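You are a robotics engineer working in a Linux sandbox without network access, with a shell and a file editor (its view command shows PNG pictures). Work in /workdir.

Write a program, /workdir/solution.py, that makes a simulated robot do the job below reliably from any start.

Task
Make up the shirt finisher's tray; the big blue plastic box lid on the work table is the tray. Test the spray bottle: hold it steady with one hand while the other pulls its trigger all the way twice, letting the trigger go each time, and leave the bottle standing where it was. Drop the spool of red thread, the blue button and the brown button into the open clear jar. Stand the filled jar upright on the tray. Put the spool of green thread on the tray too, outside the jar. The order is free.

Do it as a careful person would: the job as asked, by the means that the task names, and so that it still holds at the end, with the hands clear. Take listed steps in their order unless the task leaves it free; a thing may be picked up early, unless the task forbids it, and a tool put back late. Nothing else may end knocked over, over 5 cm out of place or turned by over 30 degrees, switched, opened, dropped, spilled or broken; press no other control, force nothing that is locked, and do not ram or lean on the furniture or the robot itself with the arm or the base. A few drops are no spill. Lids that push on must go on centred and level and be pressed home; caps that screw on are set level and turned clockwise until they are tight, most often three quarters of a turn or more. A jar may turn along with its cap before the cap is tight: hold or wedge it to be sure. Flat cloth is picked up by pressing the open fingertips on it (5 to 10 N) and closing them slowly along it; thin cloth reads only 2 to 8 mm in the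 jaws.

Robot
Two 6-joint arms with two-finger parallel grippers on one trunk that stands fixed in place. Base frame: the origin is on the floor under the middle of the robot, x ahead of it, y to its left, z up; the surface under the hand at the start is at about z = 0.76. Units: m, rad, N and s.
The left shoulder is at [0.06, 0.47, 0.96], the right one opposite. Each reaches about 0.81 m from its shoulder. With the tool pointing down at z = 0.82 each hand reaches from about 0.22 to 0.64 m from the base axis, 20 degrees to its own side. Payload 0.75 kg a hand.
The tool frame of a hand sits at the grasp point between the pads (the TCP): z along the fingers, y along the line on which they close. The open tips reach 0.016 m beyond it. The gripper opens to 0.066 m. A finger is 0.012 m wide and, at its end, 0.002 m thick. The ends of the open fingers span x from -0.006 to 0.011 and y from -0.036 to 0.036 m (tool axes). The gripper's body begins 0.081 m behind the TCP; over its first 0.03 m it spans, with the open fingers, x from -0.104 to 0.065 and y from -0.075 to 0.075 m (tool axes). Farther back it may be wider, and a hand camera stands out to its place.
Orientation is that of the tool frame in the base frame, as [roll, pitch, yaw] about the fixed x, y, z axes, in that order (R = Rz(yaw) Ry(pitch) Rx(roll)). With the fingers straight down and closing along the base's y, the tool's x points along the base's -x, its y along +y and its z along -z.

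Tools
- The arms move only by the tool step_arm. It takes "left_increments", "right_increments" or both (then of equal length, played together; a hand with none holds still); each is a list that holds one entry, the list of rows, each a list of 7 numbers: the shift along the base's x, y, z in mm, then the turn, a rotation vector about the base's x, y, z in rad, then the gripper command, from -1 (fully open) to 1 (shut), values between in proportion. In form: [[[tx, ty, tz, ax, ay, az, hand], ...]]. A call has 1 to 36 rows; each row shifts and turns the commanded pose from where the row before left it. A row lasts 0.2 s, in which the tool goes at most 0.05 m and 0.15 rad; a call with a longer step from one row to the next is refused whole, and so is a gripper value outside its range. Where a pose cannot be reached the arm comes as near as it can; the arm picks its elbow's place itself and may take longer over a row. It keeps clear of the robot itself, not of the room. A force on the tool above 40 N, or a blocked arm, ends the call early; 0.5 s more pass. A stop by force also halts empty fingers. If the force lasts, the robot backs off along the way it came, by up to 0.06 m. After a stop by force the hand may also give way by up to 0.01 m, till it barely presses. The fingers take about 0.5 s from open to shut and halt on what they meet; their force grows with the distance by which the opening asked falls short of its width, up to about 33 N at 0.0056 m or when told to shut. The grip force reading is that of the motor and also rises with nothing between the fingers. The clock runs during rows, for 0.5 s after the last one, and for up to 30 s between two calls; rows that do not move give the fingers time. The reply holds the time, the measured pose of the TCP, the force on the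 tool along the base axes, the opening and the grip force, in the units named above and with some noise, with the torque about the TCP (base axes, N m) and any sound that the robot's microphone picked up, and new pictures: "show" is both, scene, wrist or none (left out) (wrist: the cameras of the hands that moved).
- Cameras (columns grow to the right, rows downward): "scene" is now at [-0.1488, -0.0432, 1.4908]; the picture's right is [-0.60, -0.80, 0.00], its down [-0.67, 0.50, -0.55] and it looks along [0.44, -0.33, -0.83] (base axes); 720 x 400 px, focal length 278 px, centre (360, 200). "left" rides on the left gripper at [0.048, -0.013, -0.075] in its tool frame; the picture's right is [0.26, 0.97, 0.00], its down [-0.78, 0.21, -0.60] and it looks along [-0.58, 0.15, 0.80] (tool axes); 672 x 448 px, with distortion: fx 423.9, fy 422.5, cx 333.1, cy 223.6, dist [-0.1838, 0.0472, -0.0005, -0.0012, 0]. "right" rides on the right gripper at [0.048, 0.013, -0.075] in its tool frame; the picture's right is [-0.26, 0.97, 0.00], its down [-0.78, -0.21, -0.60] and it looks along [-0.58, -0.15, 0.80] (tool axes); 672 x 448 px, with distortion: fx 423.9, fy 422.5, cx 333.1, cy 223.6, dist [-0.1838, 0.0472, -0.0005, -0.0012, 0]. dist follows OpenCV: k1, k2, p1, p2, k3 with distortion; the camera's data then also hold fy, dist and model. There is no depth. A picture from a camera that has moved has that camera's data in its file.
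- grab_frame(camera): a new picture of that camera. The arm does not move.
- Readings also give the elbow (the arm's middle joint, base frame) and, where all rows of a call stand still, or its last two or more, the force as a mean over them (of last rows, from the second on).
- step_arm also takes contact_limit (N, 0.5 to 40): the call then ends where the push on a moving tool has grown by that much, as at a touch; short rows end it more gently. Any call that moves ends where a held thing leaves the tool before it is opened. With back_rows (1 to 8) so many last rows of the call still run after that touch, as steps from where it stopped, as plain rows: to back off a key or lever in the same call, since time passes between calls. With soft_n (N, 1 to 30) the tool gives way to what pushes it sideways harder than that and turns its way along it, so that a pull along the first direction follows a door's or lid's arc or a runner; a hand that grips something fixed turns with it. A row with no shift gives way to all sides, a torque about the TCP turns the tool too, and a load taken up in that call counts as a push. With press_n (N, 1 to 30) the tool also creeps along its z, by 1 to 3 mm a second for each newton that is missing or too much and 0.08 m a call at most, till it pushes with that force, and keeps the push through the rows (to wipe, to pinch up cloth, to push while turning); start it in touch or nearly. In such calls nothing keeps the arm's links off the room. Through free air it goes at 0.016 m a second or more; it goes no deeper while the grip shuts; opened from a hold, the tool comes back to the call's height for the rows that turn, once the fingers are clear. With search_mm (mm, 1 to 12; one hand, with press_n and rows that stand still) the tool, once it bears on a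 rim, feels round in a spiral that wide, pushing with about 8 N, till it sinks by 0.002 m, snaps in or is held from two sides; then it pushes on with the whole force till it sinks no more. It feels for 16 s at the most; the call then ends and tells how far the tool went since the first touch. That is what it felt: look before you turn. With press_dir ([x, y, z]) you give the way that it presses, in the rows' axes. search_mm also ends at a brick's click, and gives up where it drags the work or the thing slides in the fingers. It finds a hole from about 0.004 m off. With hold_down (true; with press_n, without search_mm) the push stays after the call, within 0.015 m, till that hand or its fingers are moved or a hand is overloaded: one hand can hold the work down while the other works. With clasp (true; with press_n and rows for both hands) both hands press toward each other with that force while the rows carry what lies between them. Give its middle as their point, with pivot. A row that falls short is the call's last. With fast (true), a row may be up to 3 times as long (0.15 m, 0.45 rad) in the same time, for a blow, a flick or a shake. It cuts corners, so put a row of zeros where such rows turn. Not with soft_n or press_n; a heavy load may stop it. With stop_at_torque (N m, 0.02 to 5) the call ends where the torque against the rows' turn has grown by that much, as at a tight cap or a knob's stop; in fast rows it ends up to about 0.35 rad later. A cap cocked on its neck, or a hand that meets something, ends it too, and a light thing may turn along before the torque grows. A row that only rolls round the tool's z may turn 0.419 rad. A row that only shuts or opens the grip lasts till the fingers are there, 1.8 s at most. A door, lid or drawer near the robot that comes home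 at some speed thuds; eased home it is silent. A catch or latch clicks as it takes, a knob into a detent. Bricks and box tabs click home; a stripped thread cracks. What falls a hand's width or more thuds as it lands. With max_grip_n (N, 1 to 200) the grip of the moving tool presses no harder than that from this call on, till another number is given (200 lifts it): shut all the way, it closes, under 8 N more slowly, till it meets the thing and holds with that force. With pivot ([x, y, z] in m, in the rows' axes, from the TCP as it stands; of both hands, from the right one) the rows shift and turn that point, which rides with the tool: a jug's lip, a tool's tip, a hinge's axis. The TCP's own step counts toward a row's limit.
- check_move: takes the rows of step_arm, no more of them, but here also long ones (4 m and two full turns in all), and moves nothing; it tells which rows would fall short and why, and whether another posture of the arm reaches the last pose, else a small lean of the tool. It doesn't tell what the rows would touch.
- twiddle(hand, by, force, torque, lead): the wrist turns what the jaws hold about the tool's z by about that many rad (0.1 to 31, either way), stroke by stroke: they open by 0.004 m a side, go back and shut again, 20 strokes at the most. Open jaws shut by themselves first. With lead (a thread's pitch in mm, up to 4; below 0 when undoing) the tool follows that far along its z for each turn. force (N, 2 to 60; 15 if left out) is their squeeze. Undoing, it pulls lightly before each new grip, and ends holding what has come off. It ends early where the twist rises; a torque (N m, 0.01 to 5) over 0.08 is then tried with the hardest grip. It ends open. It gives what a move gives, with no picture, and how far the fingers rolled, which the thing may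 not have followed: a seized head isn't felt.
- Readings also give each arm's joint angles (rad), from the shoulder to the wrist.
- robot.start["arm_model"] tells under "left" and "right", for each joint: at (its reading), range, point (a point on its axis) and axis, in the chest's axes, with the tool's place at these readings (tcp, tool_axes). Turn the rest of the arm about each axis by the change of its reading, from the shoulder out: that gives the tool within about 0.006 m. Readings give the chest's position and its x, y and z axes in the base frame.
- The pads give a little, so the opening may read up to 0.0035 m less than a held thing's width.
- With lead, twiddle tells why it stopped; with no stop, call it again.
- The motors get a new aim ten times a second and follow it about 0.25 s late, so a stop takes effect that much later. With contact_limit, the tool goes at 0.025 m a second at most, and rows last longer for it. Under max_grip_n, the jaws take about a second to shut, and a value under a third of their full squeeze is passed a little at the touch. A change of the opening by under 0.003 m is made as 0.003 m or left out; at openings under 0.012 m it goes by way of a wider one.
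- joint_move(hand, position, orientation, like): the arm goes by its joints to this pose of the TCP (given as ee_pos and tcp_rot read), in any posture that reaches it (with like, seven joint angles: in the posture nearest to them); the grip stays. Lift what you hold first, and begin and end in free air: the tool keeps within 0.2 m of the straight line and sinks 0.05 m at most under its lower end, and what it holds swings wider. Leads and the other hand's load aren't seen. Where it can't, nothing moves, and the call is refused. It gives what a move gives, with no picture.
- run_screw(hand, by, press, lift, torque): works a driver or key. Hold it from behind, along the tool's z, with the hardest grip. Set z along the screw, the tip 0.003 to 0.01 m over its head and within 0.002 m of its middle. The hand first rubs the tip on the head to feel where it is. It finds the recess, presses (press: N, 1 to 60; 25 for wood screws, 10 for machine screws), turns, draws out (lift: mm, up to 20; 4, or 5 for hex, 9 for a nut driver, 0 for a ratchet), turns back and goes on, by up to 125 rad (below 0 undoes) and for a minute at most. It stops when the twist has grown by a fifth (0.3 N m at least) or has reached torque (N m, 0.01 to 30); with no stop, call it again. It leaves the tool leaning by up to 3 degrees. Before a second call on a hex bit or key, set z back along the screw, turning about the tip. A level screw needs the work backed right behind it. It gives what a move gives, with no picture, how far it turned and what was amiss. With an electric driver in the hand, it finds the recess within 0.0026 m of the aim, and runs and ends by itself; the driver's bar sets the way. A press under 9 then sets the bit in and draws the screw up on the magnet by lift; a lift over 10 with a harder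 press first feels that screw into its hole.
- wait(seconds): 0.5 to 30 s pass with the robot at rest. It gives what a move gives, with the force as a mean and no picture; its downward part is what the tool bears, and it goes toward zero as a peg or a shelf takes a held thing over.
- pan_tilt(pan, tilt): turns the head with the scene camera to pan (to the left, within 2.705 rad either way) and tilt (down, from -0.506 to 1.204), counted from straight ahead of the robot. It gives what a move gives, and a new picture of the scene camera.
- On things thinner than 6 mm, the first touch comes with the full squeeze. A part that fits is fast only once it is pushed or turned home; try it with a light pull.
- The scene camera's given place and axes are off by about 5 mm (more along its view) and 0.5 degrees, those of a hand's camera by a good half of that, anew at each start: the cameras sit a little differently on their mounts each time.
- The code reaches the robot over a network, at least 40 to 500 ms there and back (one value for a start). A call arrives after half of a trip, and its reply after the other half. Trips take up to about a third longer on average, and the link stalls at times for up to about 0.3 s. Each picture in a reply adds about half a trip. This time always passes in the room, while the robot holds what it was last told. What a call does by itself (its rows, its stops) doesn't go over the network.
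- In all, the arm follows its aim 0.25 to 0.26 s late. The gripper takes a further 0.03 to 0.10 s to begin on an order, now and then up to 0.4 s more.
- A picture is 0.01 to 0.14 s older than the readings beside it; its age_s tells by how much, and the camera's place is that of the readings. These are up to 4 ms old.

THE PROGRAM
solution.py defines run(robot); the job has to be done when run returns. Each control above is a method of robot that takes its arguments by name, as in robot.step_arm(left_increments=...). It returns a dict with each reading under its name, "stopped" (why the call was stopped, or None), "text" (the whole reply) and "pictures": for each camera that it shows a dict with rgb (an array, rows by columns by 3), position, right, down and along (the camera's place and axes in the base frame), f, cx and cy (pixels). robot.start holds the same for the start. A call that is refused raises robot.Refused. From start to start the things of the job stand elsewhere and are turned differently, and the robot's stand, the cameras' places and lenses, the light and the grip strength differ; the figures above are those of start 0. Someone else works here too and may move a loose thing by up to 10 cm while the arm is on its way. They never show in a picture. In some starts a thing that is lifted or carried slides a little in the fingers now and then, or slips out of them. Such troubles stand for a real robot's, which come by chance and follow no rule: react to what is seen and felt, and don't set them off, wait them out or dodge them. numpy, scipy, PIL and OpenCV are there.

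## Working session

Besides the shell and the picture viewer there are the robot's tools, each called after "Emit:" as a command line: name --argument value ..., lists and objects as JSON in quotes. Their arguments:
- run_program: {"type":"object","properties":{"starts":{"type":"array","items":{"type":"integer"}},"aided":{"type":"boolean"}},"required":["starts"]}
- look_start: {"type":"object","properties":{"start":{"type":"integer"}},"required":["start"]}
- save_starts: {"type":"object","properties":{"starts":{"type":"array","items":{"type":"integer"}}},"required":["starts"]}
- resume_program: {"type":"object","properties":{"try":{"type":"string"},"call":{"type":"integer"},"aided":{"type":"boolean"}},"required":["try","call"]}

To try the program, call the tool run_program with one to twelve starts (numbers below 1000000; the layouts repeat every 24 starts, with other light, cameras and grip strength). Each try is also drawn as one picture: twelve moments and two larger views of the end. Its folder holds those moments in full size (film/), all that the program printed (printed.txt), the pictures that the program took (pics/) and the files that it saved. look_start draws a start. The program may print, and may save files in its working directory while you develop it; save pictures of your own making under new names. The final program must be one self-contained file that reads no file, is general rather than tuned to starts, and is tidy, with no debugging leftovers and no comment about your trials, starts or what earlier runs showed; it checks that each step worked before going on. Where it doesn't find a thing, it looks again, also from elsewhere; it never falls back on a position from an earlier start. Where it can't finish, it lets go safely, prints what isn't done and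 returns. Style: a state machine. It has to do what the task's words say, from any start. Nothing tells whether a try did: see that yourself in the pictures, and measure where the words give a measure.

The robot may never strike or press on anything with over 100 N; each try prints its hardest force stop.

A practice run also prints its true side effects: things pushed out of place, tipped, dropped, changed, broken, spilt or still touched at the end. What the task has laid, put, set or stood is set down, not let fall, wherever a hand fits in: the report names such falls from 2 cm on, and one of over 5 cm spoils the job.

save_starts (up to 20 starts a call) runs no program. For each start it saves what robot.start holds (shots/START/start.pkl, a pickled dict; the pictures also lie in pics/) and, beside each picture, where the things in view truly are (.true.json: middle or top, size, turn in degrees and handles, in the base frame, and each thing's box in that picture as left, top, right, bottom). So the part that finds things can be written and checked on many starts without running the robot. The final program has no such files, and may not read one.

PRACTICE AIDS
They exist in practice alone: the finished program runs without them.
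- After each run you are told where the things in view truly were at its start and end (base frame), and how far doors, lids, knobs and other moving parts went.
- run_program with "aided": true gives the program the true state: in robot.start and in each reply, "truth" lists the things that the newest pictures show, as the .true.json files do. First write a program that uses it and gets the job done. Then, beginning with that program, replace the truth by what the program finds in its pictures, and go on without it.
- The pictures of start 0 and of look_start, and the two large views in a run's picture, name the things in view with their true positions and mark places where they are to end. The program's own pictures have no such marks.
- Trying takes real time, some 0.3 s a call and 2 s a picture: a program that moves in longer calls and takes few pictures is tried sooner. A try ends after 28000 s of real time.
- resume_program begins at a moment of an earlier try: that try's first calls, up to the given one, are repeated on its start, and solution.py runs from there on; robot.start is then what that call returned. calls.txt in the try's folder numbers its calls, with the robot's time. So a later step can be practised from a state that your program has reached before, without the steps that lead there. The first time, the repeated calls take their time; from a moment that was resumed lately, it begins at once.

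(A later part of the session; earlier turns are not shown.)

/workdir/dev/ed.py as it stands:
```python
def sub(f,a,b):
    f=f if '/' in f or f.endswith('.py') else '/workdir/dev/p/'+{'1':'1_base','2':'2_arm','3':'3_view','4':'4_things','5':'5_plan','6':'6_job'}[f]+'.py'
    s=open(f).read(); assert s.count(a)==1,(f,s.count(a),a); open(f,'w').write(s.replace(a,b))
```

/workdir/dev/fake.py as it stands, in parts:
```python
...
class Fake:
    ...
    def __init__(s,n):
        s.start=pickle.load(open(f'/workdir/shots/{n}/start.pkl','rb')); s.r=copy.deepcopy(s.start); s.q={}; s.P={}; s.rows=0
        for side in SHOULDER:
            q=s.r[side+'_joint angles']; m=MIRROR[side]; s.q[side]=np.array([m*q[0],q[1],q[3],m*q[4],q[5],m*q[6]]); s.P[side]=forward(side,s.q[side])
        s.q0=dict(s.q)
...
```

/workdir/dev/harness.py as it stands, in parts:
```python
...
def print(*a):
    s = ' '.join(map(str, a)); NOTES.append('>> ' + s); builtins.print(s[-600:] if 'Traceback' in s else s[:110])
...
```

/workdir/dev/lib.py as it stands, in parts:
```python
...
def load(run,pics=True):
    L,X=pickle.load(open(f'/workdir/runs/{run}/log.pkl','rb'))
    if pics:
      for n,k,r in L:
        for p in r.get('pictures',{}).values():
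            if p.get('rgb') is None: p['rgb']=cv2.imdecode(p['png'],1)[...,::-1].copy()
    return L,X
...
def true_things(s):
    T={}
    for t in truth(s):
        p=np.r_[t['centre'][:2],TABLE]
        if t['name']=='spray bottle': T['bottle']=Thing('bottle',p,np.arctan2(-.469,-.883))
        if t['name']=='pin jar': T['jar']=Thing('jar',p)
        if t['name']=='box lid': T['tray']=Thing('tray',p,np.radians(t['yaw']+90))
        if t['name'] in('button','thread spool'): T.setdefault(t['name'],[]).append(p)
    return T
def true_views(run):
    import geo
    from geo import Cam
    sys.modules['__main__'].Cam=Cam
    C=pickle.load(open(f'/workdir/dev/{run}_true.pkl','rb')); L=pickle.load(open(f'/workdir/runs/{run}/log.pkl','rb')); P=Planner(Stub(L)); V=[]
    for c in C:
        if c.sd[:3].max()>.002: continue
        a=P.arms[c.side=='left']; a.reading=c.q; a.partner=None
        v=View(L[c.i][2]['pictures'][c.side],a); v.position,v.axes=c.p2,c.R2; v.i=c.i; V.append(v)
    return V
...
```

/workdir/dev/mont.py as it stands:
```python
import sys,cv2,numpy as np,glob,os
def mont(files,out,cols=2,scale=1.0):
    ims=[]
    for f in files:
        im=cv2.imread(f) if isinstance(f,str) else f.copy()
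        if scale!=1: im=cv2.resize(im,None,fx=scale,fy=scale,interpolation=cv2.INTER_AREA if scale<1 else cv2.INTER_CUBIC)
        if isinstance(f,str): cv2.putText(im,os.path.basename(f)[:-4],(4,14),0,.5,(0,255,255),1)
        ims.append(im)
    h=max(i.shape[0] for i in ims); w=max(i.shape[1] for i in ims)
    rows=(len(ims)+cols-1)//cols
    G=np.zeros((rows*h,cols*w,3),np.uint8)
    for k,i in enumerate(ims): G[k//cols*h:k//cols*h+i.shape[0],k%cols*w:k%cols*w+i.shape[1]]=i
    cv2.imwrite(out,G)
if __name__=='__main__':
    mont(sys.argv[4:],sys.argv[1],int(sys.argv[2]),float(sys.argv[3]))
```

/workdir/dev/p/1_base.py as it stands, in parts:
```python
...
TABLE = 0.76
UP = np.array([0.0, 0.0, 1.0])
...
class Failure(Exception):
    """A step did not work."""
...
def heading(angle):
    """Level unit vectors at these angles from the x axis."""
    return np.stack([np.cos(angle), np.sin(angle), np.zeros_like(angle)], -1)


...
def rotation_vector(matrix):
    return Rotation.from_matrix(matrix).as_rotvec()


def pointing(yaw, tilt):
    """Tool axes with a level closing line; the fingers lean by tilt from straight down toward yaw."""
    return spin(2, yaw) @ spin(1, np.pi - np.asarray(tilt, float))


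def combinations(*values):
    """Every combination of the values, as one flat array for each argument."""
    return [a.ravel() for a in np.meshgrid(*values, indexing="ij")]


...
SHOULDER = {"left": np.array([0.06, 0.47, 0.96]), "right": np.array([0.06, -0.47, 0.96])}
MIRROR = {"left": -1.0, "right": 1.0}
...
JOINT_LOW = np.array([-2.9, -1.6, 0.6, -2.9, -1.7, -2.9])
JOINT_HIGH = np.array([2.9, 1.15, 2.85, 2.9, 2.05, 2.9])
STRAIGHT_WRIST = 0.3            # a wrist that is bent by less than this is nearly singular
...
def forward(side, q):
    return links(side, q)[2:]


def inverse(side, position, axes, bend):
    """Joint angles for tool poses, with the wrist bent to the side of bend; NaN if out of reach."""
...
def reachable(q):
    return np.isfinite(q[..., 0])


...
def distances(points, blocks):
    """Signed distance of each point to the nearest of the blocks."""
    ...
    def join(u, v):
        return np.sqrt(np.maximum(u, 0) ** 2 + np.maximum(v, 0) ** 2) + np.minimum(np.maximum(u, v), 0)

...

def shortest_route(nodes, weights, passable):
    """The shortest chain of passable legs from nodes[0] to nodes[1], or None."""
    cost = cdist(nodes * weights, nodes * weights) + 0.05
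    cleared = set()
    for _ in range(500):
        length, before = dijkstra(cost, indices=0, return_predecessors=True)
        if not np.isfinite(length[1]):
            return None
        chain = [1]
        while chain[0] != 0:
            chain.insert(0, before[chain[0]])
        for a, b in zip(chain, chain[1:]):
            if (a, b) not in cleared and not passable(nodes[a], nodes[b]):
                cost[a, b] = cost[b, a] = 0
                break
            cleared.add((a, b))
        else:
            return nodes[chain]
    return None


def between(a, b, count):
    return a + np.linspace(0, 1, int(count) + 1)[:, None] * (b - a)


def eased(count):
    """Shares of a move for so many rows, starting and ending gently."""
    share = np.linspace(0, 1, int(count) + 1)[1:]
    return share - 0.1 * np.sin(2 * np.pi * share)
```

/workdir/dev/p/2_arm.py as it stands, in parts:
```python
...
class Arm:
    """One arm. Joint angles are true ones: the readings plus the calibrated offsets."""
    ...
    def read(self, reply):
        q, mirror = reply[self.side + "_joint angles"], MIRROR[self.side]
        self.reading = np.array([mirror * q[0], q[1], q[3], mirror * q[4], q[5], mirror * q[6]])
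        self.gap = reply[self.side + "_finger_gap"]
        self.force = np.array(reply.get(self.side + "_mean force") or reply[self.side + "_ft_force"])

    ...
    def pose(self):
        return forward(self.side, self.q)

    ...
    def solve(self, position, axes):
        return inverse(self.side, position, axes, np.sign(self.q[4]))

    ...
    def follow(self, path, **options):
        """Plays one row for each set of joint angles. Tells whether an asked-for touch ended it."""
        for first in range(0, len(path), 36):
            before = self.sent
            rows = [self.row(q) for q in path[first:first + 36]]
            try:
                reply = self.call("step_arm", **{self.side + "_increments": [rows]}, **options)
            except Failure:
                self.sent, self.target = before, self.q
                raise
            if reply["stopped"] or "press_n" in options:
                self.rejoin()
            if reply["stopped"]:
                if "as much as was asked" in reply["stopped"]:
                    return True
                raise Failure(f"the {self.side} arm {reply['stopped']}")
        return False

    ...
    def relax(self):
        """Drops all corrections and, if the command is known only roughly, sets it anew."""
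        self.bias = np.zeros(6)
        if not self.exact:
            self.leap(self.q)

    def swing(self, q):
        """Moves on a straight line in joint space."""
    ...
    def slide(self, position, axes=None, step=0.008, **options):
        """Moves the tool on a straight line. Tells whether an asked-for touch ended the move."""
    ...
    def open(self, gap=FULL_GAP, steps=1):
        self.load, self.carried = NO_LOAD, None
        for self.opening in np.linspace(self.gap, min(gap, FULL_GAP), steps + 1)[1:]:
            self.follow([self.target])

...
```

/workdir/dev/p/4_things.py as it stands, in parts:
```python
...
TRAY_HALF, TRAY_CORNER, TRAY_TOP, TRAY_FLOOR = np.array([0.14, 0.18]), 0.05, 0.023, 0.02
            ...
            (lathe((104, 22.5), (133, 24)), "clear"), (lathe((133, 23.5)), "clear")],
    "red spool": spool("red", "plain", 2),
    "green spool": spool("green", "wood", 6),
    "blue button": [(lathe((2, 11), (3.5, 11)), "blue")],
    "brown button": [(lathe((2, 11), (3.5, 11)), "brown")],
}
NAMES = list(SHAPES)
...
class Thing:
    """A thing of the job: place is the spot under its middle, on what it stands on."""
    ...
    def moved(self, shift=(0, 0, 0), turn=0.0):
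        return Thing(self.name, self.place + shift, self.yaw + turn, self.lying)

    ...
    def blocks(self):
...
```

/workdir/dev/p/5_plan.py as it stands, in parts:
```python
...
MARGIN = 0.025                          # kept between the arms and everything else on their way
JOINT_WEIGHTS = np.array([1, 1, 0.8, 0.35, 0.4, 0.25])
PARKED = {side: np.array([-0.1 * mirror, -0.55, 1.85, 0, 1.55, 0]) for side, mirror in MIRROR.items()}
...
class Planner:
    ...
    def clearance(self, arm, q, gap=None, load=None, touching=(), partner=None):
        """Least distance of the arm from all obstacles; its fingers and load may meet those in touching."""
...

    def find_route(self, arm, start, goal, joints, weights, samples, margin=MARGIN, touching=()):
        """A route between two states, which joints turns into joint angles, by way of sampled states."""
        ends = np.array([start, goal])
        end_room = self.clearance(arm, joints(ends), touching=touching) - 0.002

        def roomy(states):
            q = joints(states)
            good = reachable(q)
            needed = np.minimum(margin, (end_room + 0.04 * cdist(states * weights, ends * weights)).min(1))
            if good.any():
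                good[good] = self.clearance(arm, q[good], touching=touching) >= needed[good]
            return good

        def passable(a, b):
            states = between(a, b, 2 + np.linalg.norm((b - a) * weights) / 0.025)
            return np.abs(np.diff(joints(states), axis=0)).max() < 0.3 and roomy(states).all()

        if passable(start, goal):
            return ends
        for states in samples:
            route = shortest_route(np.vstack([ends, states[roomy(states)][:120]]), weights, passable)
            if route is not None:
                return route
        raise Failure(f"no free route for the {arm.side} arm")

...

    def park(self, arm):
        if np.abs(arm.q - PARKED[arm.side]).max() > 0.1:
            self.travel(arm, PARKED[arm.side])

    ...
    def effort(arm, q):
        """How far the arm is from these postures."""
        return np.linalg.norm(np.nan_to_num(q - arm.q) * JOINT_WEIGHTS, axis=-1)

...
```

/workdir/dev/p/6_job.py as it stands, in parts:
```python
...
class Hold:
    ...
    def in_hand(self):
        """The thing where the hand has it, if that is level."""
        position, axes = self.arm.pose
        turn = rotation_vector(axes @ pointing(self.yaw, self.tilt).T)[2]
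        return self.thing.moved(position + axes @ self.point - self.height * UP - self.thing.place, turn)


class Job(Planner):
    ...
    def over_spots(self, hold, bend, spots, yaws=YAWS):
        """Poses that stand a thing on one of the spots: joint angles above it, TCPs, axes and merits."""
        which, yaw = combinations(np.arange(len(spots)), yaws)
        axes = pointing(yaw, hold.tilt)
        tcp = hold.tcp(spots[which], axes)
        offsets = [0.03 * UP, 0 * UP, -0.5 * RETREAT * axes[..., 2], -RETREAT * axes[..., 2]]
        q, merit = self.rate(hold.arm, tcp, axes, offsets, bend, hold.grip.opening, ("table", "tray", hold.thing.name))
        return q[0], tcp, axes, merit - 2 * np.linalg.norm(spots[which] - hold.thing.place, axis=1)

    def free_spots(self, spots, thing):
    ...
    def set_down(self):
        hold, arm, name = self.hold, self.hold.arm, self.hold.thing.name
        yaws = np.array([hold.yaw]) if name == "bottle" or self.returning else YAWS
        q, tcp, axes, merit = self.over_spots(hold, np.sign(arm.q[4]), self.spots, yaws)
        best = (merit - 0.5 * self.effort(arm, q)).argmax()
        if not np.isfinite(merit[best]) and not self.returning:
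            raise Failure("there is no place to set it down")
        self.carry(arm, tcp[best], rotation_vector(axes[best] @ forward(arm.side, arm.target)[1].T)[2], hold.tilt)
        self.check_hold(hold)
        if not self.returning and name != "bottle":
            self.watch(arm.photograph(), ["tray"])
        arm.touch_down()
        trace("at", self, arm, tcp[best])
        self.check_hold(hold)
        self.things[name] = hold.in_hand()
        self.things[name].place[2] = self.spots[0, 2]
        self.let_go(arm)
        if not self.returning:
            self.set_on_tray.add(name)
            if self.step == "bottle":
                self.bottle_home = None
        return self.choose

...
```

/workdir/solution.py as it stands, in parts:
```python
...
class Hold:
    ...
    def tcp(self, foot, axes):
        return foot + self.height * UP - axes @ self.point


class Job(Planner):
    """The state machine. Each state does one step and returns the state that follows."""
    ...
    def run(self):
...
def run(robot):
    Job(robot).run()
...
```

```bash
cd /workdir/dev && cat > dry.py <<'EOF'
# whole job, kinematically, with perfect perception
from lib import *
import lib, copy, traceback
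class Fake:
    class Refused(Exception): pass
    def __init__(s,n):
        s.start=pickle.load(open(f'/workdir/shots/{n}/start.pkl','rb')); s.r={k:copy.deepcopy(v) for k,v in s.start.items() if k!='pictures'}; s.q={}; s.P={}; s.t=0; s.top={}
        for side in SHOULDER:
            s.q[side]=PARKED[side].copy(); s.P[side]=forward(side,s.q[side])
        s.start=dict(s.rep(),pictures=s.start['pictures'])
    def rep(s):
        for side in SHOULDER:
            q=s.q[side]; m=MIRROR[side]; s.r[side+'_joint angles']=[m*q[0],q[1],0,q[2],m*q[3],q[4],m*q[5]]
        for a in getattr(s,'arms',[]):
            if a.carried: n=a.carried.name; s.top[n]=max(s.top.get(n,0),(s.P[a.side][0]+a.load@s.P[a.side][1].T)[:,2].min()-TABLE)
        return dict(s.r,stopped=None,pictures={})
    def ik(s,side,b):
        k=lib.JOINT_LOW,lib.JOINT_HIGH,lib.STRAIGHT_WRIST; lib.JOINT_LOW,lib.JOINT_HIGH,lib.STRAIGHT_WRIST=k[0]-1,k[1]+1,0
        s.q[side]=inverse(side,*s.P[side],b); lib.JOINT_LOW,lib.JOINT_HIGH,lib.STRAIGHT_WRIST=k
    def step_arm(s,**kw):
        s.t+=1
        for side in SHOULDER:
            for row in kw.get(side+'_increments',[[]])[0]:
                if not(np.linalg.norm(row[:3])<50 and np.linalg.norm(row[3:6])<.15): print('LONG ROW',np.round(row,2)); raise s.Refused('long')
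                p,R=s.P[side]; s.P[side]=(p+np.array(row[:3])/1000,Rotation.from_rotvec(row[3:6]).as_matrix()@R); s.t+=.2; s.r[side+'_finger_gap']=.033*(1-row[6])
                if row[6]==1 and s.job.hold and s.job.hold.arm.side==side: s.r[side+'_finger_gap']=np.mean(s.job.hold.grip.widths)
            s.ik(side,np.sign(s.q[side][4]))
        return s.rep()
    def joint_move(s,hand,position,orientation,like):
        s.t+=2; s.P[hand]=(np.array(position),Rotation.from_euler('xyz',orientation).as_matrix()); s.ik(hand,np.sign(like[5])); return s.rep()
Arm.lag=lambda s,q:np.zeros(6)
class V:
    def __init__(s,arm): s.position=arm.pose[0]
    def with_load(s): return s
Arm.photograph=lambda s:V(s)
def good(t,*a,**k):
    t=t.moved(); t.edge=2; t.colour=1; return t
lib.refine=good
lib.search=lambda name,views,low,high,known:Thing(name,np.r_[(low+high)/2,TABLE])
Job.confirm=lambda s,n,v,span=0:True
def td(arm):
    J=arm.robot.job; p,R=arm.pose
    if arm.carried: p=p-(J.hold.in_hand().place[2]-J.spots[0,2])*UP
    else: p=p-.006*UP
    arm.slide(p); arm.exact=False
Arm.touch_down=td
Job.squeeze=lambda s,*a:.015
def things(s,rng=None):
    T=true_things(s); D={k:T[k] for k in ('tray','bottle','jar')}
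    sp=sorted(T['thread spool'],key=lambda p:p[1])
    for n,p in zip(('red spool','green spool'),sp): D[n]=Thing(n,p)
    for n,p in zip(('blue button','brown button'),T.get('button',[])): D[n]=Thing(n,p)
    for n,dy in (('blue button',-.1),('brown button',-.15)):
        if n not in D: D[n]=Thing(n,D['jar'].place+[0,dy,0])
    note=''
    while rng is not None:
        n=rng.choice(NAMES[1:]); t=D[n].moved(rng.uniform(.05,.1)*heading(rng.uniform(0,7)),rng.normal()*.15); r={'bottle':.035,'jar':.035}.get(n,.014)
        B=sum((o.blocks() for k,o in D.items() if k!=n),[])
        if distances(t.place+.002*UP,B)>r+.012 and t.place[0]>.21+r and D['tray'].place[1]-.27+r<t.place[1]<D['bottle'].place[1]+.19-r:
            D[n]=t; note=f'moved {n} {t.place[:2].round(3)}'; break
    return D,note
def go(s,seed=None,verbose=False):
    F=Fake(s); J=Job(F); F.job=J; F.arms=J.arms; D,note=things(s,None if seed is None else np.random.default_rng([s,seed])); out=[]
    def tr(what,job,*a):
        if what=='hold':
            h=a[0]; out.append(f'{h.thing.name[:3]}:{h.arm.side[0]}{"-" if h.standoff[4]<0 else ""}{round(np.degrees(h.yaw))}/{round(np.degrees(h.tilt))}' if h else 'NONE')
    lib.trace=tr; lib.print=lambda *a:out.append('<'+' '.join(map(str,a))[:70]+'>')
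    def ex(): J.things=dict(D); return J.choose
    J.explore=ex; t0=time.process_time()
    try: J.run()
    except Exception: print(traceback.format_exc())
    del lib.print
    o=[x for i,x in enumerate(out) if i==0 or x!=out[i-1]]
    print(s,seed,note,' '.join(o)[:420],'top',[round(F.top.get(k,0)*1000) for k in ('jar','green spool')],f't{F.t:.0f} cpu{time.process_time()-t0:.0f}',flush=True)
    return J
if __name__=='__main__':
    seed=None if sys.argv[1]=='-' else int(sys.argv[1])
    for s in (map(int,sys.argv[2:]) if sys.argv[2:] else range(24)): go(s,seed)
EOF
export OMP_NUM_THREADS=1; (python3 dry.py - $(seq 0 11) > /tmp/a.txt 2>&1 & python3 dry.py - $(seq 12 23) > /tmp/b.txt 2>&1; wait); cat /tmp/a.txt /tmp/b.txt | cut -c1-330
```

```text
0 None  blu:r-60/24 bro:r-75/-16 red:r120/-32 jar:r120/0 gre:r15/24 bot:l--62/85 <The job is done.> top [50, 210] t352 cpu8
1 None  blu:r135/0 bro:r-30/-8 red:r150/-24 jar:r165/8 gre:r165/16 bot:l--62/85 <The job is done.> top [50, 80] t333 cpu6
2 None  blu:r15/0 bro:r15/-8 red:r135/-32 jar:r165/8 gre:r45/16 bot:l--62/85 <The job is done.> top [50, 150] t324 cpu8
3 None  blu:r-180/0 bro:r-30/-24 red:r105/-16 jar:r105/8 gre:r30/16 bot:l--62/85 <The job is done.> top [50, 290] t323 cpu10
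4 None  blu:r-45/0 bro:r15/0 red:r165/0 jar:r45/8 gre:r135/-32 <green spool: no free route for the right arm> gre:r135/-32 <green spool: no free route for the right arm> gre:r135/-32 <green spool: no free route for the right arm> gre:r135/-32 <green spool: no free route for the right arm> gre:r135/-32 <green spool: no free route
5 None  blu:r-30/32 bro:r-90/-16 red:r135/-16 jar:r-15/0 gre:r0/40 bot:l--62/85 <The job is done.> top [50, 210] t357 cpu9
6 None  blu:r120/0 bro:r-75/-32 red:r90/-16 jar:r-45/-16 gre:r135/16 bot:l--62/85 <The job is done.> top [50, 110] t345 cpu7
7 None  blu:r150/0 bro:r165/8 red:r165/-16 jar:r165/16 gre:r120/16 bot:l--62/85 <The job is done.> top [50, 150] t349 cpu8
8 None  blu:r90/0 bro:r-15/-8 red:r150/0 jar:r165/8 gre:r75/16 bot:l--62/85 <The job is done.> top [50, 210] t339 cpu9
9 None  blu:r-75/-32 bro:r75/0 red:r-30/0 jar:r75/8 gre:r-15/32 bot:l--62/85 <The job is done.> top [50, 290] t345 cpu9
10 None  blu:r-45/-8 bro:r-60/-16 red:r165/-32 jar:r135/0 gre:r15/24 bot:l--62/85 <The job is done.> top [50, 210] t328 cpu8
11 None  blu:r135/-8 bro:r150/-32 red:r75/0 jar:r150/8 gre:r15/32 bot:l--77/75 <The job is done.> top [50, 290] t352 cpu11
12 None  blu:r-60/-16 bro:r-45/0 red:r-60/-32 jar:r30/-8 gre:r-15/40 bot:l--62/85 <The job is done.> top [50, 290] t339 cpu8
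13 None  blu:r120/-16 bro:r120/0 red:r-165/0 jar:r165/8 gre:r135/16 bot:l--62/85 <The job is done.> top [50, 290] t327 cpu11
14 None  blu:r105/0 bro:r75/0 red:r120/-8 jar:r-30/-8 gre:r-15/40 bot:l--62/85 <The job is done.> top [50, 290] t365 cpu10
15 None  blu:r165/0 bro:r120/0 red:r150/-16 jar:r165/8 gre:r0/32 bot:l--62/85 <The job is done.> top [50, 290] t340 cpu10
16 None  blu:r-75/-32 bro:r105/-16 red:r120/-24 jar:r165/8 gre:r15/32 bot:l--62/85 <The job is done.> top [50, 290] t329 cpu10
17 None  blu:r0/-24 bro:r0/-8 red:r45/0 jar:r45/-8 gre:r45/16 bot:l--62/85 <The job is done.> top [50, 290] t323 cpu10
18 None  blu:r-75/48 bro:r45/0 red:r120/16 jar:r-45/-16 gre:r-15/40 bot:l--62/85 <The job is done.> top [50, 290] t362 cpu9
19 None  blu:r-90/-16 bro:r-120/-32 red:r105/-8 jar:r-135/0 gre:r-75/-32 <green spool: no free route for the right arm> gre:r-75/-32 <green spool: no free route for the right arm> gre:r-75/-32 <green spool: no free route for the right arm> gre:r135/-24 bot:r-62/65 bot:l--47/85 bot:r-62/65 bot:l--47/85 bot:r-62/65 bot:r-242/65 bo
20 None  blu:r135/0 bro:r150/8 red:r135/-16 jar:r150/8 gre:r75/16 bot:l--62/85 <The job is done.> top [50, 290] t336 cpu10
21 None  blu:r90/0 bro:r30/-8 red:r120/-8 jar:r-30/-8 gre:r0/32 bot:l--62/85 <The job is done.> top [50, 290] t353 cpu9
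22 None  blu:r-75/-32 bro:r-105/0 red:r135/-8 jar:r-90/0 gre:r-60/8 bot:l--62/85 <The job is done.> top [50, 150] t327 cpu7
23 None  blu:r165/0 bro:r-90/0 red:r120/-16 jar:r165/0 gre:r75/8 bot:l--62/85 <The job is done.> top [50, 290] t355 cpu12
```

```bash
cd /workdir/dev && python3 - <<'EOF'
from ed import sub
s=open('p/1_base.py').read(); a=s.index('def shortest_route'); b=s.index('def between')
s=s[:a]+'''def shortest_route(nodes, tolls, weights, passable):
    """The numbers of the nodes on a short chain of passable legs, or None. It leads from the first node
    to one of the goals, which are the next nodes; tolls adds a cost to each goal."""
    cost = cdist(nodes * weights, nodes * weights) + 0.01
    cost[cost > np.sort(cost, axis=1)[:, min(16, len(nodes) - 1), None]] = 0
    known = {}

    def free(a, b):
        if (a, b) not in known:
            known[a, b] = passable(nodes[a], nodes[b])
        return known[a, b]

    for _ in range(150):
        length, before = dijkstra(cost, directed=False, indices=0, return_predecessors=True)
        chain = [1 + np.argmin(length[1:1 + len(tolls)] + tolls)]
        if not np.isfinite(length[chain[0]]):
            return None
        while chain[0] != 0:
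            chain.insert(0, before[chain[0]])
        blocked = [leg for leg in zip(chain, chain[1:]) if not free(*leg)]
        for a, b in blocked:
            cost[a, b] = cost[b, a] = 0
        if not blocked:
            route = [0]
            while route[-1] != chain[-1]:
                route.append(next(node for node in reversed(chain) if free(route[-1], node)))
            return route
    return None


'''+s[b:]; open('p/1_base.py','w').write(s)
s=open('p/5_plan.py').read(); a=s.index('    def find_route'); b=s.index('    def park')
s=s[:a]+'''    def find_route(self, arm, ends, tolls, joints, weights, samples, touching=()):
        """A route from the first of the ends to one of the others, by way of sampled states, and that goal's
        number. joints turns states into joint angles."""
        end_room = self.clearance(arm, joints(ends), touching=touching) - 0.002

        def roomy(states):
            q = joints(states)
            good = reachable(q)
            needed = np.minimum(MARGIN, (end_room + 0.04 * cdist(states * weights, ends * weights)).min(1))
            if good.any():
                good[good] = self.clearance(arm, q[good], touching=touching) >= needed[good]
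            return good

        def passable(a, b):
            states = between(a, b, 2 + np.linalg.norm((b - a) * weights) / 0.025)
            return np.abs(np.diff(joints(states), axis=0)).max() < 0.3 and roomy(states).all()

        for states in itertools.chain([ends[:0]], samples):
            nodes = np.vstack([ends, states[roomy(states)][:450]])
            route = shortest_route(nodes, tolls, weights, passable)
            if route:
                return nodes[route], route[-1] - 1
        raise Failure(f"no free route for the {arm.side} arm")

    def travel(self, arm, goal):
        """Takes the arm through free air to these joint angles."""
        def samples():
            for count, spread in ((200, 0.3), (900, 0.5), (900, 0.9)):
                along = arm.q + self.random.uniform(-0.3, 1.3, (count, 1)).clip(0, 1) * (goal - arm.q)
                scatter = (self.random.normal(size=(count, 6)) - [0, 1, 0, 0, 0, 0]) * self.random.uniform(0, spread, (count, 1))
                states = np.clip(along + scatter, JOINT_LOW, JOINT_HIGH)
                yield states[np.abs(states[:, 4]) > STRAIGHT_WRIST]

        arm.relax()
        route, _ = self.find_route(arm, np.array([arm.q, goal]), [0.0], lambda q: q, JOINT_WEIGHTS, samples())
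        for q in route[1:]:
            arm.swing(q)

    def carry(self, arm, tcps, axes, tolls, tilt):
        """Takes what the arm holds, upright and as low as possible, to above one of these poses; returns its number."""
        def joints(states):
            return arm.solve(states[:, :3], pointing(states[:, 3], tilt))

        def samples():
            for rise in (0, 0, 0.04, 0.1, 0.16, 0.24):
                some = ends[self.random.integers(1, len(ends), 2500)]
                along = ends[0] + self.random.uniform(-0.2, 1.2, (2500, 1)).clip(0, 1) * (some - ends[0])
                scatter = self.random.normal(size=(2500, 4)) * self.random.uniform(0, 1, (2500, 1)) * [0.13, 0.13, 0, 0.9]
                states = np.vstack([ends, along + scatter]) + [0, 0, rise, 0]
                yield np.vstack([ends + [0, 0, share * rise, 0] for share in (0.25, 0.5, 0.75) if rise] + [states])

        arm.relax()
        position, now = forward(arm.side, arm.target)
        yaw = np.arctan2(-now[0, 1], now[1, 1])
        goals = np.c_[tcps[:, :2], np.full(len(tcps), position[2]), yaw + rotation_vector(axes @ now.T)[:, 2]]
        usable = np.flatnonzero(reachable(joints(goals)))
        if not len(usable):
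            raise Failure("there is no place to set it down")
        ends = np.vstack([np.r_[position, yaw], goals[usable]])
        route, goal = self.find_route(arm, ends, tolls[usable], joints, np.array([2, 2, 4, 0.2]), samples(), ("table", "tray"))
        for a, b in zip(route, route[1:]):
            count = 2 + max(np.linalg.norm(b[:3] - a[:3]) / 0.014, abs(b[3] - a[3]) / 0.06)
            arm.follow(joints(a + eased(count)[:, None] * (b - a)))
        return usable[goal]

'''+s[b:]; open('p/5_plan.py','w').write(s)
sub('6','''        best = (merit - 0.5 * self.effort(arm, q)).argmax()
        if not np.isfinite(merit[best]) and not self.returning:
            raise Failure("there is no place to set it down")
        self.carry(arm, tcp[best], rotation_vector(axes[best] @ forward(arm.side, arm.target)[1].T)[2], hold.tilt)
''','''        merit = np.zeros(1) if self.returning else merit - 0.2 * self.effort(arm, q)
        some = np.argsort(-merit)[:min(40, np.isfinite(merit).sum())]
        best = some[self.carry(arm, tcp[some], axes[some], -merit[some], hold.tilt)]
''')
sub('6','''        return q[0], tcp, axes, merit - 2 * np.linalg.norm(spots[which] - hold.thing.place, axis=1)
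''','''        inward = 6 * spots[which, 1] * MIRROR[hold.arm.side] * (hold.thing.kind == "jar")    # leaves the near side free
        return q[0], tcp, axes, merit + inward - 2 * np.linalg.norm(spots[which] - hold.thing.place, axis=1)
''')
sub('dry.py',"f't{F.t:.0f}","(J.things['jar'].place-J.things['tray'].place)[:2].round(2),(J.things['green spool'].place-J.things['tray'].place)[:2].round(2),f't{F.t:.0f}")
EOF
cat > dry2.sh <<'EOF'
export OMP_NUM_THREADS=1; cd /workdir/dev; (timeout 550 python3 dry.py $1 $(seq 0 11) > /tmp/a.txt 2>&1 & timeout 550 python3 dry.py $1 $(seq 12 23) > /tmp/b.txt 2>&1; wait); cat /tmp/a.txt /tmp/b.txt > /tmp/dry.txt
EOF
sh dry2.sh -; sed 's/blu.*jar:/jar:/; s/<The job is done.>/OK/' /tmp/dry.txt | cut -c1-250
```

```text
0 None  jar:r150/24 gre:r-180/-8 bot:l--62/85 OK top [50, 50] [-0.06  0.09] [-0.06 -0.09] t355 cpu2
1 None  jar:r150/-32 gre:r75/-32 <green spool: no free route for the right arm> gre:r75/-32 bot:l--62/85 OK top [50, 50] [-0.05 -0.03] [ 0.06 -0.09] t402 cpu7
2 None  jar:r0/-32 gre:r120/-8 bot:l--62/85 OK top [50, 50] [-0.06  0.09] [-0.05 -0.09] t354 cpu2
3 None  jar:r30/-32 gre:r105/-8 bot:l--62/85 OK top [50, 50] [-0.06  0.09] [-0.05 -0.09] t366 cpu2
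4 None  jar:r150/24 gre:r135/-24 bot:l--77/75 OK top [50, 50] [-0.06  0.09] [-0.05 -0.09] t332 cpu2
5 None  jar:r-15/-24 gre:r165/-24 bot:l--62/85 OK top [50, 50] [-0.06  0.09] [-0.06 -0.09] t374 cpu2
6 None  jar:r150/32 gre:r135/0 bot:l--62/85 OK top [50, 50] [-0.05  0.09] [-0.06 -0.08] t350 cpu2
7 None  jar:r-15/-32 gre:r120/0 bot:l--62/85 OK top [50, 50] [-0.06  0.09] [-0.05 -0.09] t361 cpu2
8 None  jar:r150/32 gre:r120/0 bot:l--62/85 OK top [50, 50] [-0.06  0.09] [-0.05 -0.09] t327 cpu2
9 None  jar:r135/-32 gre:r-180/-40 <green spool: no free route for the right arm> gre:r-180/-40 <green spool: no free route for the right arm> gre:r-180/-40 <green spool: no free route for the right arm> gre:r-180/-40 <green spool: no free route for 
10 None  jar:r150/24 gre:r90/-8 bot:l--62/85 OK top [50, 50] [-0.05  0.09] [-0.05 -0.09] t345 cpu2
11 None  jar:r150/32 gre:r-165/-16 bot:l--77/75 OK top [50, 50] [-0.06  0.09] [-0.06 -0.09] t360 cpu2
12 None  jar:r-75/-32 gre:r-15/40 bot:l--62/85 OK top [50, 50] [-0.06  0.09] [-0.06 -0.09] t322 cpu2
13 None  jar:r165/-32 gre:r-90/-24 bot:l--62/85 OK top [50, 50] [-0.06 -0.03] [ 0.05 -0.09] t339 cpu2
14 None  jar:r-30/-32 gre:r-180/-32 bot:l--62/85 OK top [50, 50] [-0.06  0.09] [-0.06 -0.09] t351 cpu2
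15 None  jar:r-15/-32 gre:r150/-16 bot:l--62/85 OK top [50, 50] [-0.05  0.09] [-0.05 -0.09] t350 cpu2
16 None  jar:r15/-32 gre:r-180/-16 bot:l--62/85 OK top [50, 50] [-0.06  0.09] [-0.06 -0.09] t339 cpu2
17 None  jar:r75/-32 gre:r90/8 bot:l--62/85 OK top [50, 50] [-0.05  0.09] [-0.06 -0.03] t340 cpu2
18 None  jar:r-60/-32 gre:r165/-32 bot:l--62/85 OK top [50, 50] [-0.05  0.09] [-0.05 -0.09] t348 cpu2
19 None  jar:r135/0 gre:r135/-24 bot:r-242/65 bot:l--47/85 bot:r-242/65 bot:l--47/85 bot:r-62/65 bot:r-242/65 bot:l--47/85 bot:r120/-70 bot:l--47/85 bot:r-75/-70 OK top [50, 50] [-0.06  0.09] [-0.06 -0.09] t416 cpu3
20 None  jar:r60/-32 gre:r30/0 bot:l--62/85 OK top [50, 50] [-0.06  0.09] [-0.06 -0.09] t352 cpu2
21 None  jar:r-75/-32 gre:r0/32 bot:l--62/85 OK top [50, 50] [-0.06  0.09] [-0.06 -0.09] t367 cpu2
22 None  jar:r15/-24 gre:r90/0 bot:l--62/85 OK top [50, 50] [-0.06  0.09] [-0.06 -0.09] t367 cpu2
23 None  jar:r45/-24 gre:r90/0 bot:l--62/85 OK top [50, 50] [-0.06  0.09] [-0.06 -0.09] t371 cpu3
```

```bash
cd /workdir/dev && python3 - <<'EOF'
from ed import sub
sub('6','''        local = np.column_stack(combinations([-0.055, -0.02, 0.02, 0.055], [-0.087, -0.029, 0.029, 0.087], TRAY_FLOOR))
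''','''        x, y = TRAY_HALF - thing.reach - [0.04, 0.018]
        lanes = [lane for lane in (-0.14, -0.087, -0.029, 0.029, 0.087, 0.14) if abs(lane) < y]
        local = np.column_stack(combinations(np.linspace(-x, x, 4), lanes, TRAY_FLOOR))
''')
sub('6','< -0.015 - self.things[name].reach','< -0.008 - self.things[name].reach')
sub('6','inward = 6 * spots','inward = 4.5 * spots')
sub('6','''            k = merit.argmax()
            if merit[k] > best_merit:''','''            merit += 0.15 * self.setbacks[self.step] * self.random.normal(size=len(merit))     # to vary what has failed
            k = merit.argmax()
            if merit[k] > best_merit:''')
sub('4','TRAY_TOP, TRAY_FLOOR = np.array([0.14, 0.18]), 0.05, 0.023, 0.02','TRAY_TOP, TRAY_FLOOR = np.array([0.14, 0.18]), 0.05, 0.023, 0.019')
EOF
sh dry2.sh -; sed 's/blu.*jar:/jar:/; s/<The job is done.>/OK/' /tmp/dry.txt | cut -c1-250
```

```text
0 None  jar:r135/8 gre:r-180/-8 bot:l--62/85 OK top [50, 50] [-0.06 -0.03] [-0.03 -0.14] t357 cpu3
1 None  jar:r30/16 gre:r135/0 bot:l--62/85 OK top [50, 50] [-0.07  0.03] [-0.08 -0.09] t347 cpu2
2 None  jar:r165/16 gre:r-165/0 bot:l--62/85 OK top [50, 50] [-0.06  0.03] [-0.08 -0.09] t324 cpu2
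3 None  jar:r150/16 gre:r105/-8 bot:l--62/85 OK top [50, 50] [-0.06 -0.03] [-0.08 -0.14] t338 cpu2
4 None  jar:r165/16 gre:r135/-24 bot:l--77/75 OK top [50, 50] [-0.07  0.09] [-0.08 -0.03] t335 cpu2
5 None  jar:r0/-16 gre:r165/-24 bot:l--62/85 OK top [50, 50] [-0.06  0.03] [-0.08 -0.14] t367 cpu2
6 None  jar:r-30/-32 gre:r135/0 bot:l--62/85 OK top [50, 50] [-0.06  0.09] [-0.09 -0.08] t362 cpu2
7 None  jar:r165/16 gre:r105/0 bot:l--62/85 OK top [50, 50] [-0.06  0.03] [-0.08 -0.09] t348 cpu2
8 None  jar:r165/16 gre:r30/0 bot:l--62/85 OK top [50, 50] [-0.07  0.03] [-0.08 -0.09] t348 cpu2
9 None  jar:r75/16 gre:l-15/32 bot:l--62/85 OK top [50, 50] [-0.06  0.03] [-0.08  0.14] t354 cpu2
10 None  jar:r-75/8 gre:r90/-8 bot:l--62/85 OK top [50, 50] [-0.07 -0.03] [-0.08 -0.14] t340 cpu2
11 None  jar:r150/16 gre:r-165/-16 bot:l--77/75 OK top [50, 50] [-0.07  0.03] [-0.08 -0.14] t358 cpu2
12 None  jar:r-90/16 gre:r-15/40 bot:l--62/85 OK top [50, 50] [-0.07 -0.03] [-0.08 -0.14] t315 cpu2
13 None  jar:r45/16 gre:r120/0 bot:l--62/85 OK top [50, 50] [-0.07  0.03] [-0.08 -0.09] t349 cpu3
14 None  jar:r45/16 gre:r-180/-32 bot:l--62/85 OK top [50, 50] [-0.07  0.03] [-0.08 -0.14] t342 cpu2
15 None  jar:r165/16 gre:r-165/-16 bot:l--62/85 OK top [50, 50] [-0.07  0.03] [-0.08 -0.09] t346 cpu2
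16 None  jar:r165/16 gre:r-180/-16 bot:l--62/85 OK top [50, 50] [-0.07  0.03] [-0.08 -0.14] t325 cpu2
17 None  jar:r150/16 gre:r150/0 bot:l--62/85 OK top [50, 50] [-0.07 -0.03] [-0.08 -0.14] t328 cpu2
18 None  jar:r-30/-24 gre:r165/-32 bot:l--62/85 OK top [50, 50] [-0.06  0.03] [-0.08 -0.14] t336 cpu2
19 None  jar:r135/0 gre:r-75/-32 bot:r-242/65 bot:l--47/85 bot:r-62/65 bot:r-242/65 bot:l--47/85 bot:r-242/65 bot:r-62/65 bot:l-92/75 bot:r-60/70 bot:l--47/85 bot:r-60/-70 OK top [50, 50] [-0.07  0.09] [-0.08 -0.09] t426 cpu3
20 None  jar:r150/16 gre:r150/0 bot:l--62/85 OK top [50, 50] [-0.06 -0.03] [-0.08 -0.14] t329 cpu2
21 None  jar:r45/16 gre:r0/32 bot:l--62/85 OK top [50, 50] [-0.06  0.03] [-0.08 -0.14] t334 cpu2
22 None  jar:r150/16 gre:r120/0 bot:l--62/85 OK top [50, 50] [-0.07  0.03] [-0.08 -0.09] t342 cpu2
23 None  jar:r150/16 gre:r90/0 bot:l--62/85 OK top [50, 50] [-0.07  0.03] [-0.08 -0.09] t349 cpu2
```

```bash
cd /workdir/dev && python3 - <<'EOF'
from ed import sub
sub('6','''        inward = 4.5 * spots[which, 1] * MIRROR[hold.arm.side] * (hold.thing.kind == "jar")    # leaves the near side free
        return q[0], tcp, axes, merit + inward - 2 * np.linalg.norm(spots[which] - hold.thing.place, axis=1)
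''','''        return q[0], tcp, axes, merit + self.appeal(hold, spots)[which]

    def appeal(self, hold, spots):
        """Near spots are better, and on the tray those toward its middle; the jar leaves the arm's own side free."""
        merit = -2 * np.linalg.norm(spots - hold.thing.place, axis=1)
        if spots[0, 2] > TABLE:
            merit -= 20 * np.maximum(np.linalg.norm(spots - self.things["tray"].place, axis=1) - 0.12, 0)
        return merit + 5 * MIRROR[hold.arm.side] * spots[:, 1] * (hold.thing.kind == "jar")
''')
EOF
sh dry2.sh -; sed 's/blu.*jar:/jar:/; s/<The job is done.>/OK/; s/bot:.* OK/OK/' /tmp/dry.txt | cut -c1-150 | awk '{printf "%s | ", $0}' | sed 's/None  //g; s/top //g; s/ t[0-9]* cpu[0-9]*//g'; echo; for k in 1 2 3; do sh dry2.sh $k; grep -v 'OKX' /tmp/dry.txt | grep -E 'NONE|: |Not done|Trace|Error|LONG|\[[0-9]*, [0-9]{3}\]|\[[0-9]{3},' | cut -c1-400; wc -l < /tmp/dry.txt; done
```

```text
0 jar:r135/8 gre:r15/24 OK [50, 50] [-0.06 -0.03] [ 0.03 -0.09] | 1 jar:r30/16 gre:r135/0 OK [50, 50] [-0.07  0.03] [-0.08 -0.09] | 2 jar:r165/16 gre:r-165/0 OK [50, 50] [-0.06  0.03] [-0.08 -0.09] | 3 jar:r150/16 gre:r105/-8 OK [50, 50] [-0.06 -0.03] [-0.03 -0.14] | 4 jar:r165/16 gre:r135/-24 OK [50, 50] [-0.07  0.09] [-0.08 -0.03] | 5 jar:r0/-16 gre:r165/-24 OK [50, 50] [-0.06  0.03] [-0.08 -0.09] | 6 jar:r-30/-32 gre:r135/0 OK [50, 50] [-0.06  0.09] [-0.09 -0.08] | 7 jar:r165/16 gre:r105/0 OK [50, 50] [-0.06  0.03] [-0.08 -0.09] | 8 jar:r165/16 gre:r30/0 OK [50, 50] [-0.07  0.03] [-0.08 -0.09] | 9 jar:r75/16 gre:r-180/-40 OK [50, 50] [-0.06  0.03] [-0.08 -0.09] | 10 jar:r-75/8 gre:r-165/-16 OK [50, 50] [-0.07 -0.03] [-0.08 -0.14] | 11 jar:r150/16 gre:r-165/-16 OK [50, 50] [-0.07  0.03] [-0.08 -0.09] | 12 jar:r-90/16 gre:r-15/40 OK [50, 50] [-0.07 -0.03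] [ 0.03 -0.09] | 13 jar:r45/16 gre:r120/0 OK [50, 50] [-0.07  0.03] [-0.08 -0.09] | 14 jar:r45/16 gre:r-180/-32 OK [50, 50] [-0.07  0.03] [-0.08 -0.09] | 15 jar:r165/16 gre:r-165/-16 OK [50, 50] [-0.07  0.03] [-0.08 -0.09] | 16 jar:r165/16 gre:r-180/-16 OK [50, 50] [-0.07  0.03] [-0.08 -0.09] | 17 jar:r150/16 gre:r150/0 OK [50, 50] [-0.06  0.03] [-0.08 -0.09] | 18 jar:r-30/-24 gre:r165/-32 OK [50, 50] [-0.06  0.03] [-0.08 -0.09] | 19 jar:r135/0 gre:r-75/-32 OK [50, 50] [-0.07  0.09] [-0.08 -0.09] | 20 jar:r150/16 gre:r120/0 OK [50, 50] [-0.07  0.03] [-0.08 -0.09] | 21 jar:r45/16 gre:r0/32 OK [50, 50] [-0.06  0.03] [-0.08 -0.09] | 22 jar:r150/16 gre:r120/0 OK [50, 50] [-0.07  0.03] [-0.08 -0.09] | 23 jar:r150/16 gre:r90/0 OK [50, 50] [-0.07  0.03] [-0.08 -0.09] | 
5 1 moved blue button [ 0.263 -0.258] blu:r60/0 bro:r-90/-16 red:r165/-8 jar:r45/8 gre:r165/-24 <green spool: no free route for the right arm> gre:r-180/-32 <green spool: no free route for the right arm> gre:r-180/-32 <green spool: no free route for the right arm> gre:r165/-24 <green spool: no free route for the right arm> gre:r-180/-24 <green spool: no free route for the right arm> gre:r-15/40 bo
10 1 moved brown button [ 0.373 -0.341] blu:r135/8 bro:r-15/-8 red:r165/-32 jar:r165/8 gre:r-165/-16 <green spool: no free route for the right arm> gre:r15/24 bot:l--62/85 <The job is done.> top [50, 50] [-0.06 -0.03] [ 0.03 -0.09] t389 cpu7
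24
5 2 moved blue button [ 0.292 -0.283] blu:r165/0 bro:r-90/-16 red:r165/-8 jar:r45/8 gre:r165/-24 <green spool: no free route for the right arm> gre:r-180/-32 bot:l--62/85 <The job is done.> top [50, 50] [-0.06 -0.03] [-0.08 -0.14] t393 cpu7
8 2 moved bottle [ 0.336 -0.029] NONE bro:r-15/-8 NONE red:r-180/-16 blu:r-75/-32 jar:r165/24 NONE bot:l--60/75 NONE <looking: no way found to do: green spool> NONE <looking: no way found to do: green spool> NONE <looking: no way found to do: green spool> NONE <looking: no way found to do: green spool> <Not done: green spool> top [50, 0] [-0.07  0.08] [-0.34  0.14] t305 cpu2
24
5 3 moved brown button [ 0.378 -0.38 ] blu:r-30/32 bro:r120/0 red:r135/-16 jar:r45/8 gre:r165/-24 <green spool: no free route for the right arm> gre:r165/-24 bot:l--62/85 <The job is done.> top [50, 50] [-0.07 -0.03] [-0.08 -0.14] t389 cpu8
12 3 moved green spool [0.4   0.073] blu:r-60/-16 bro:r-45/0 red:r-60/-32 jar:r-90/16 gre:r-165/-32 <green spool: no free route for the right arm> gre:r15/48 bot:l--62/85 <The job is done.> top [50, 50] [-0.06 -0.03] [-0.08 -0.14] t370 cpu7
24
```

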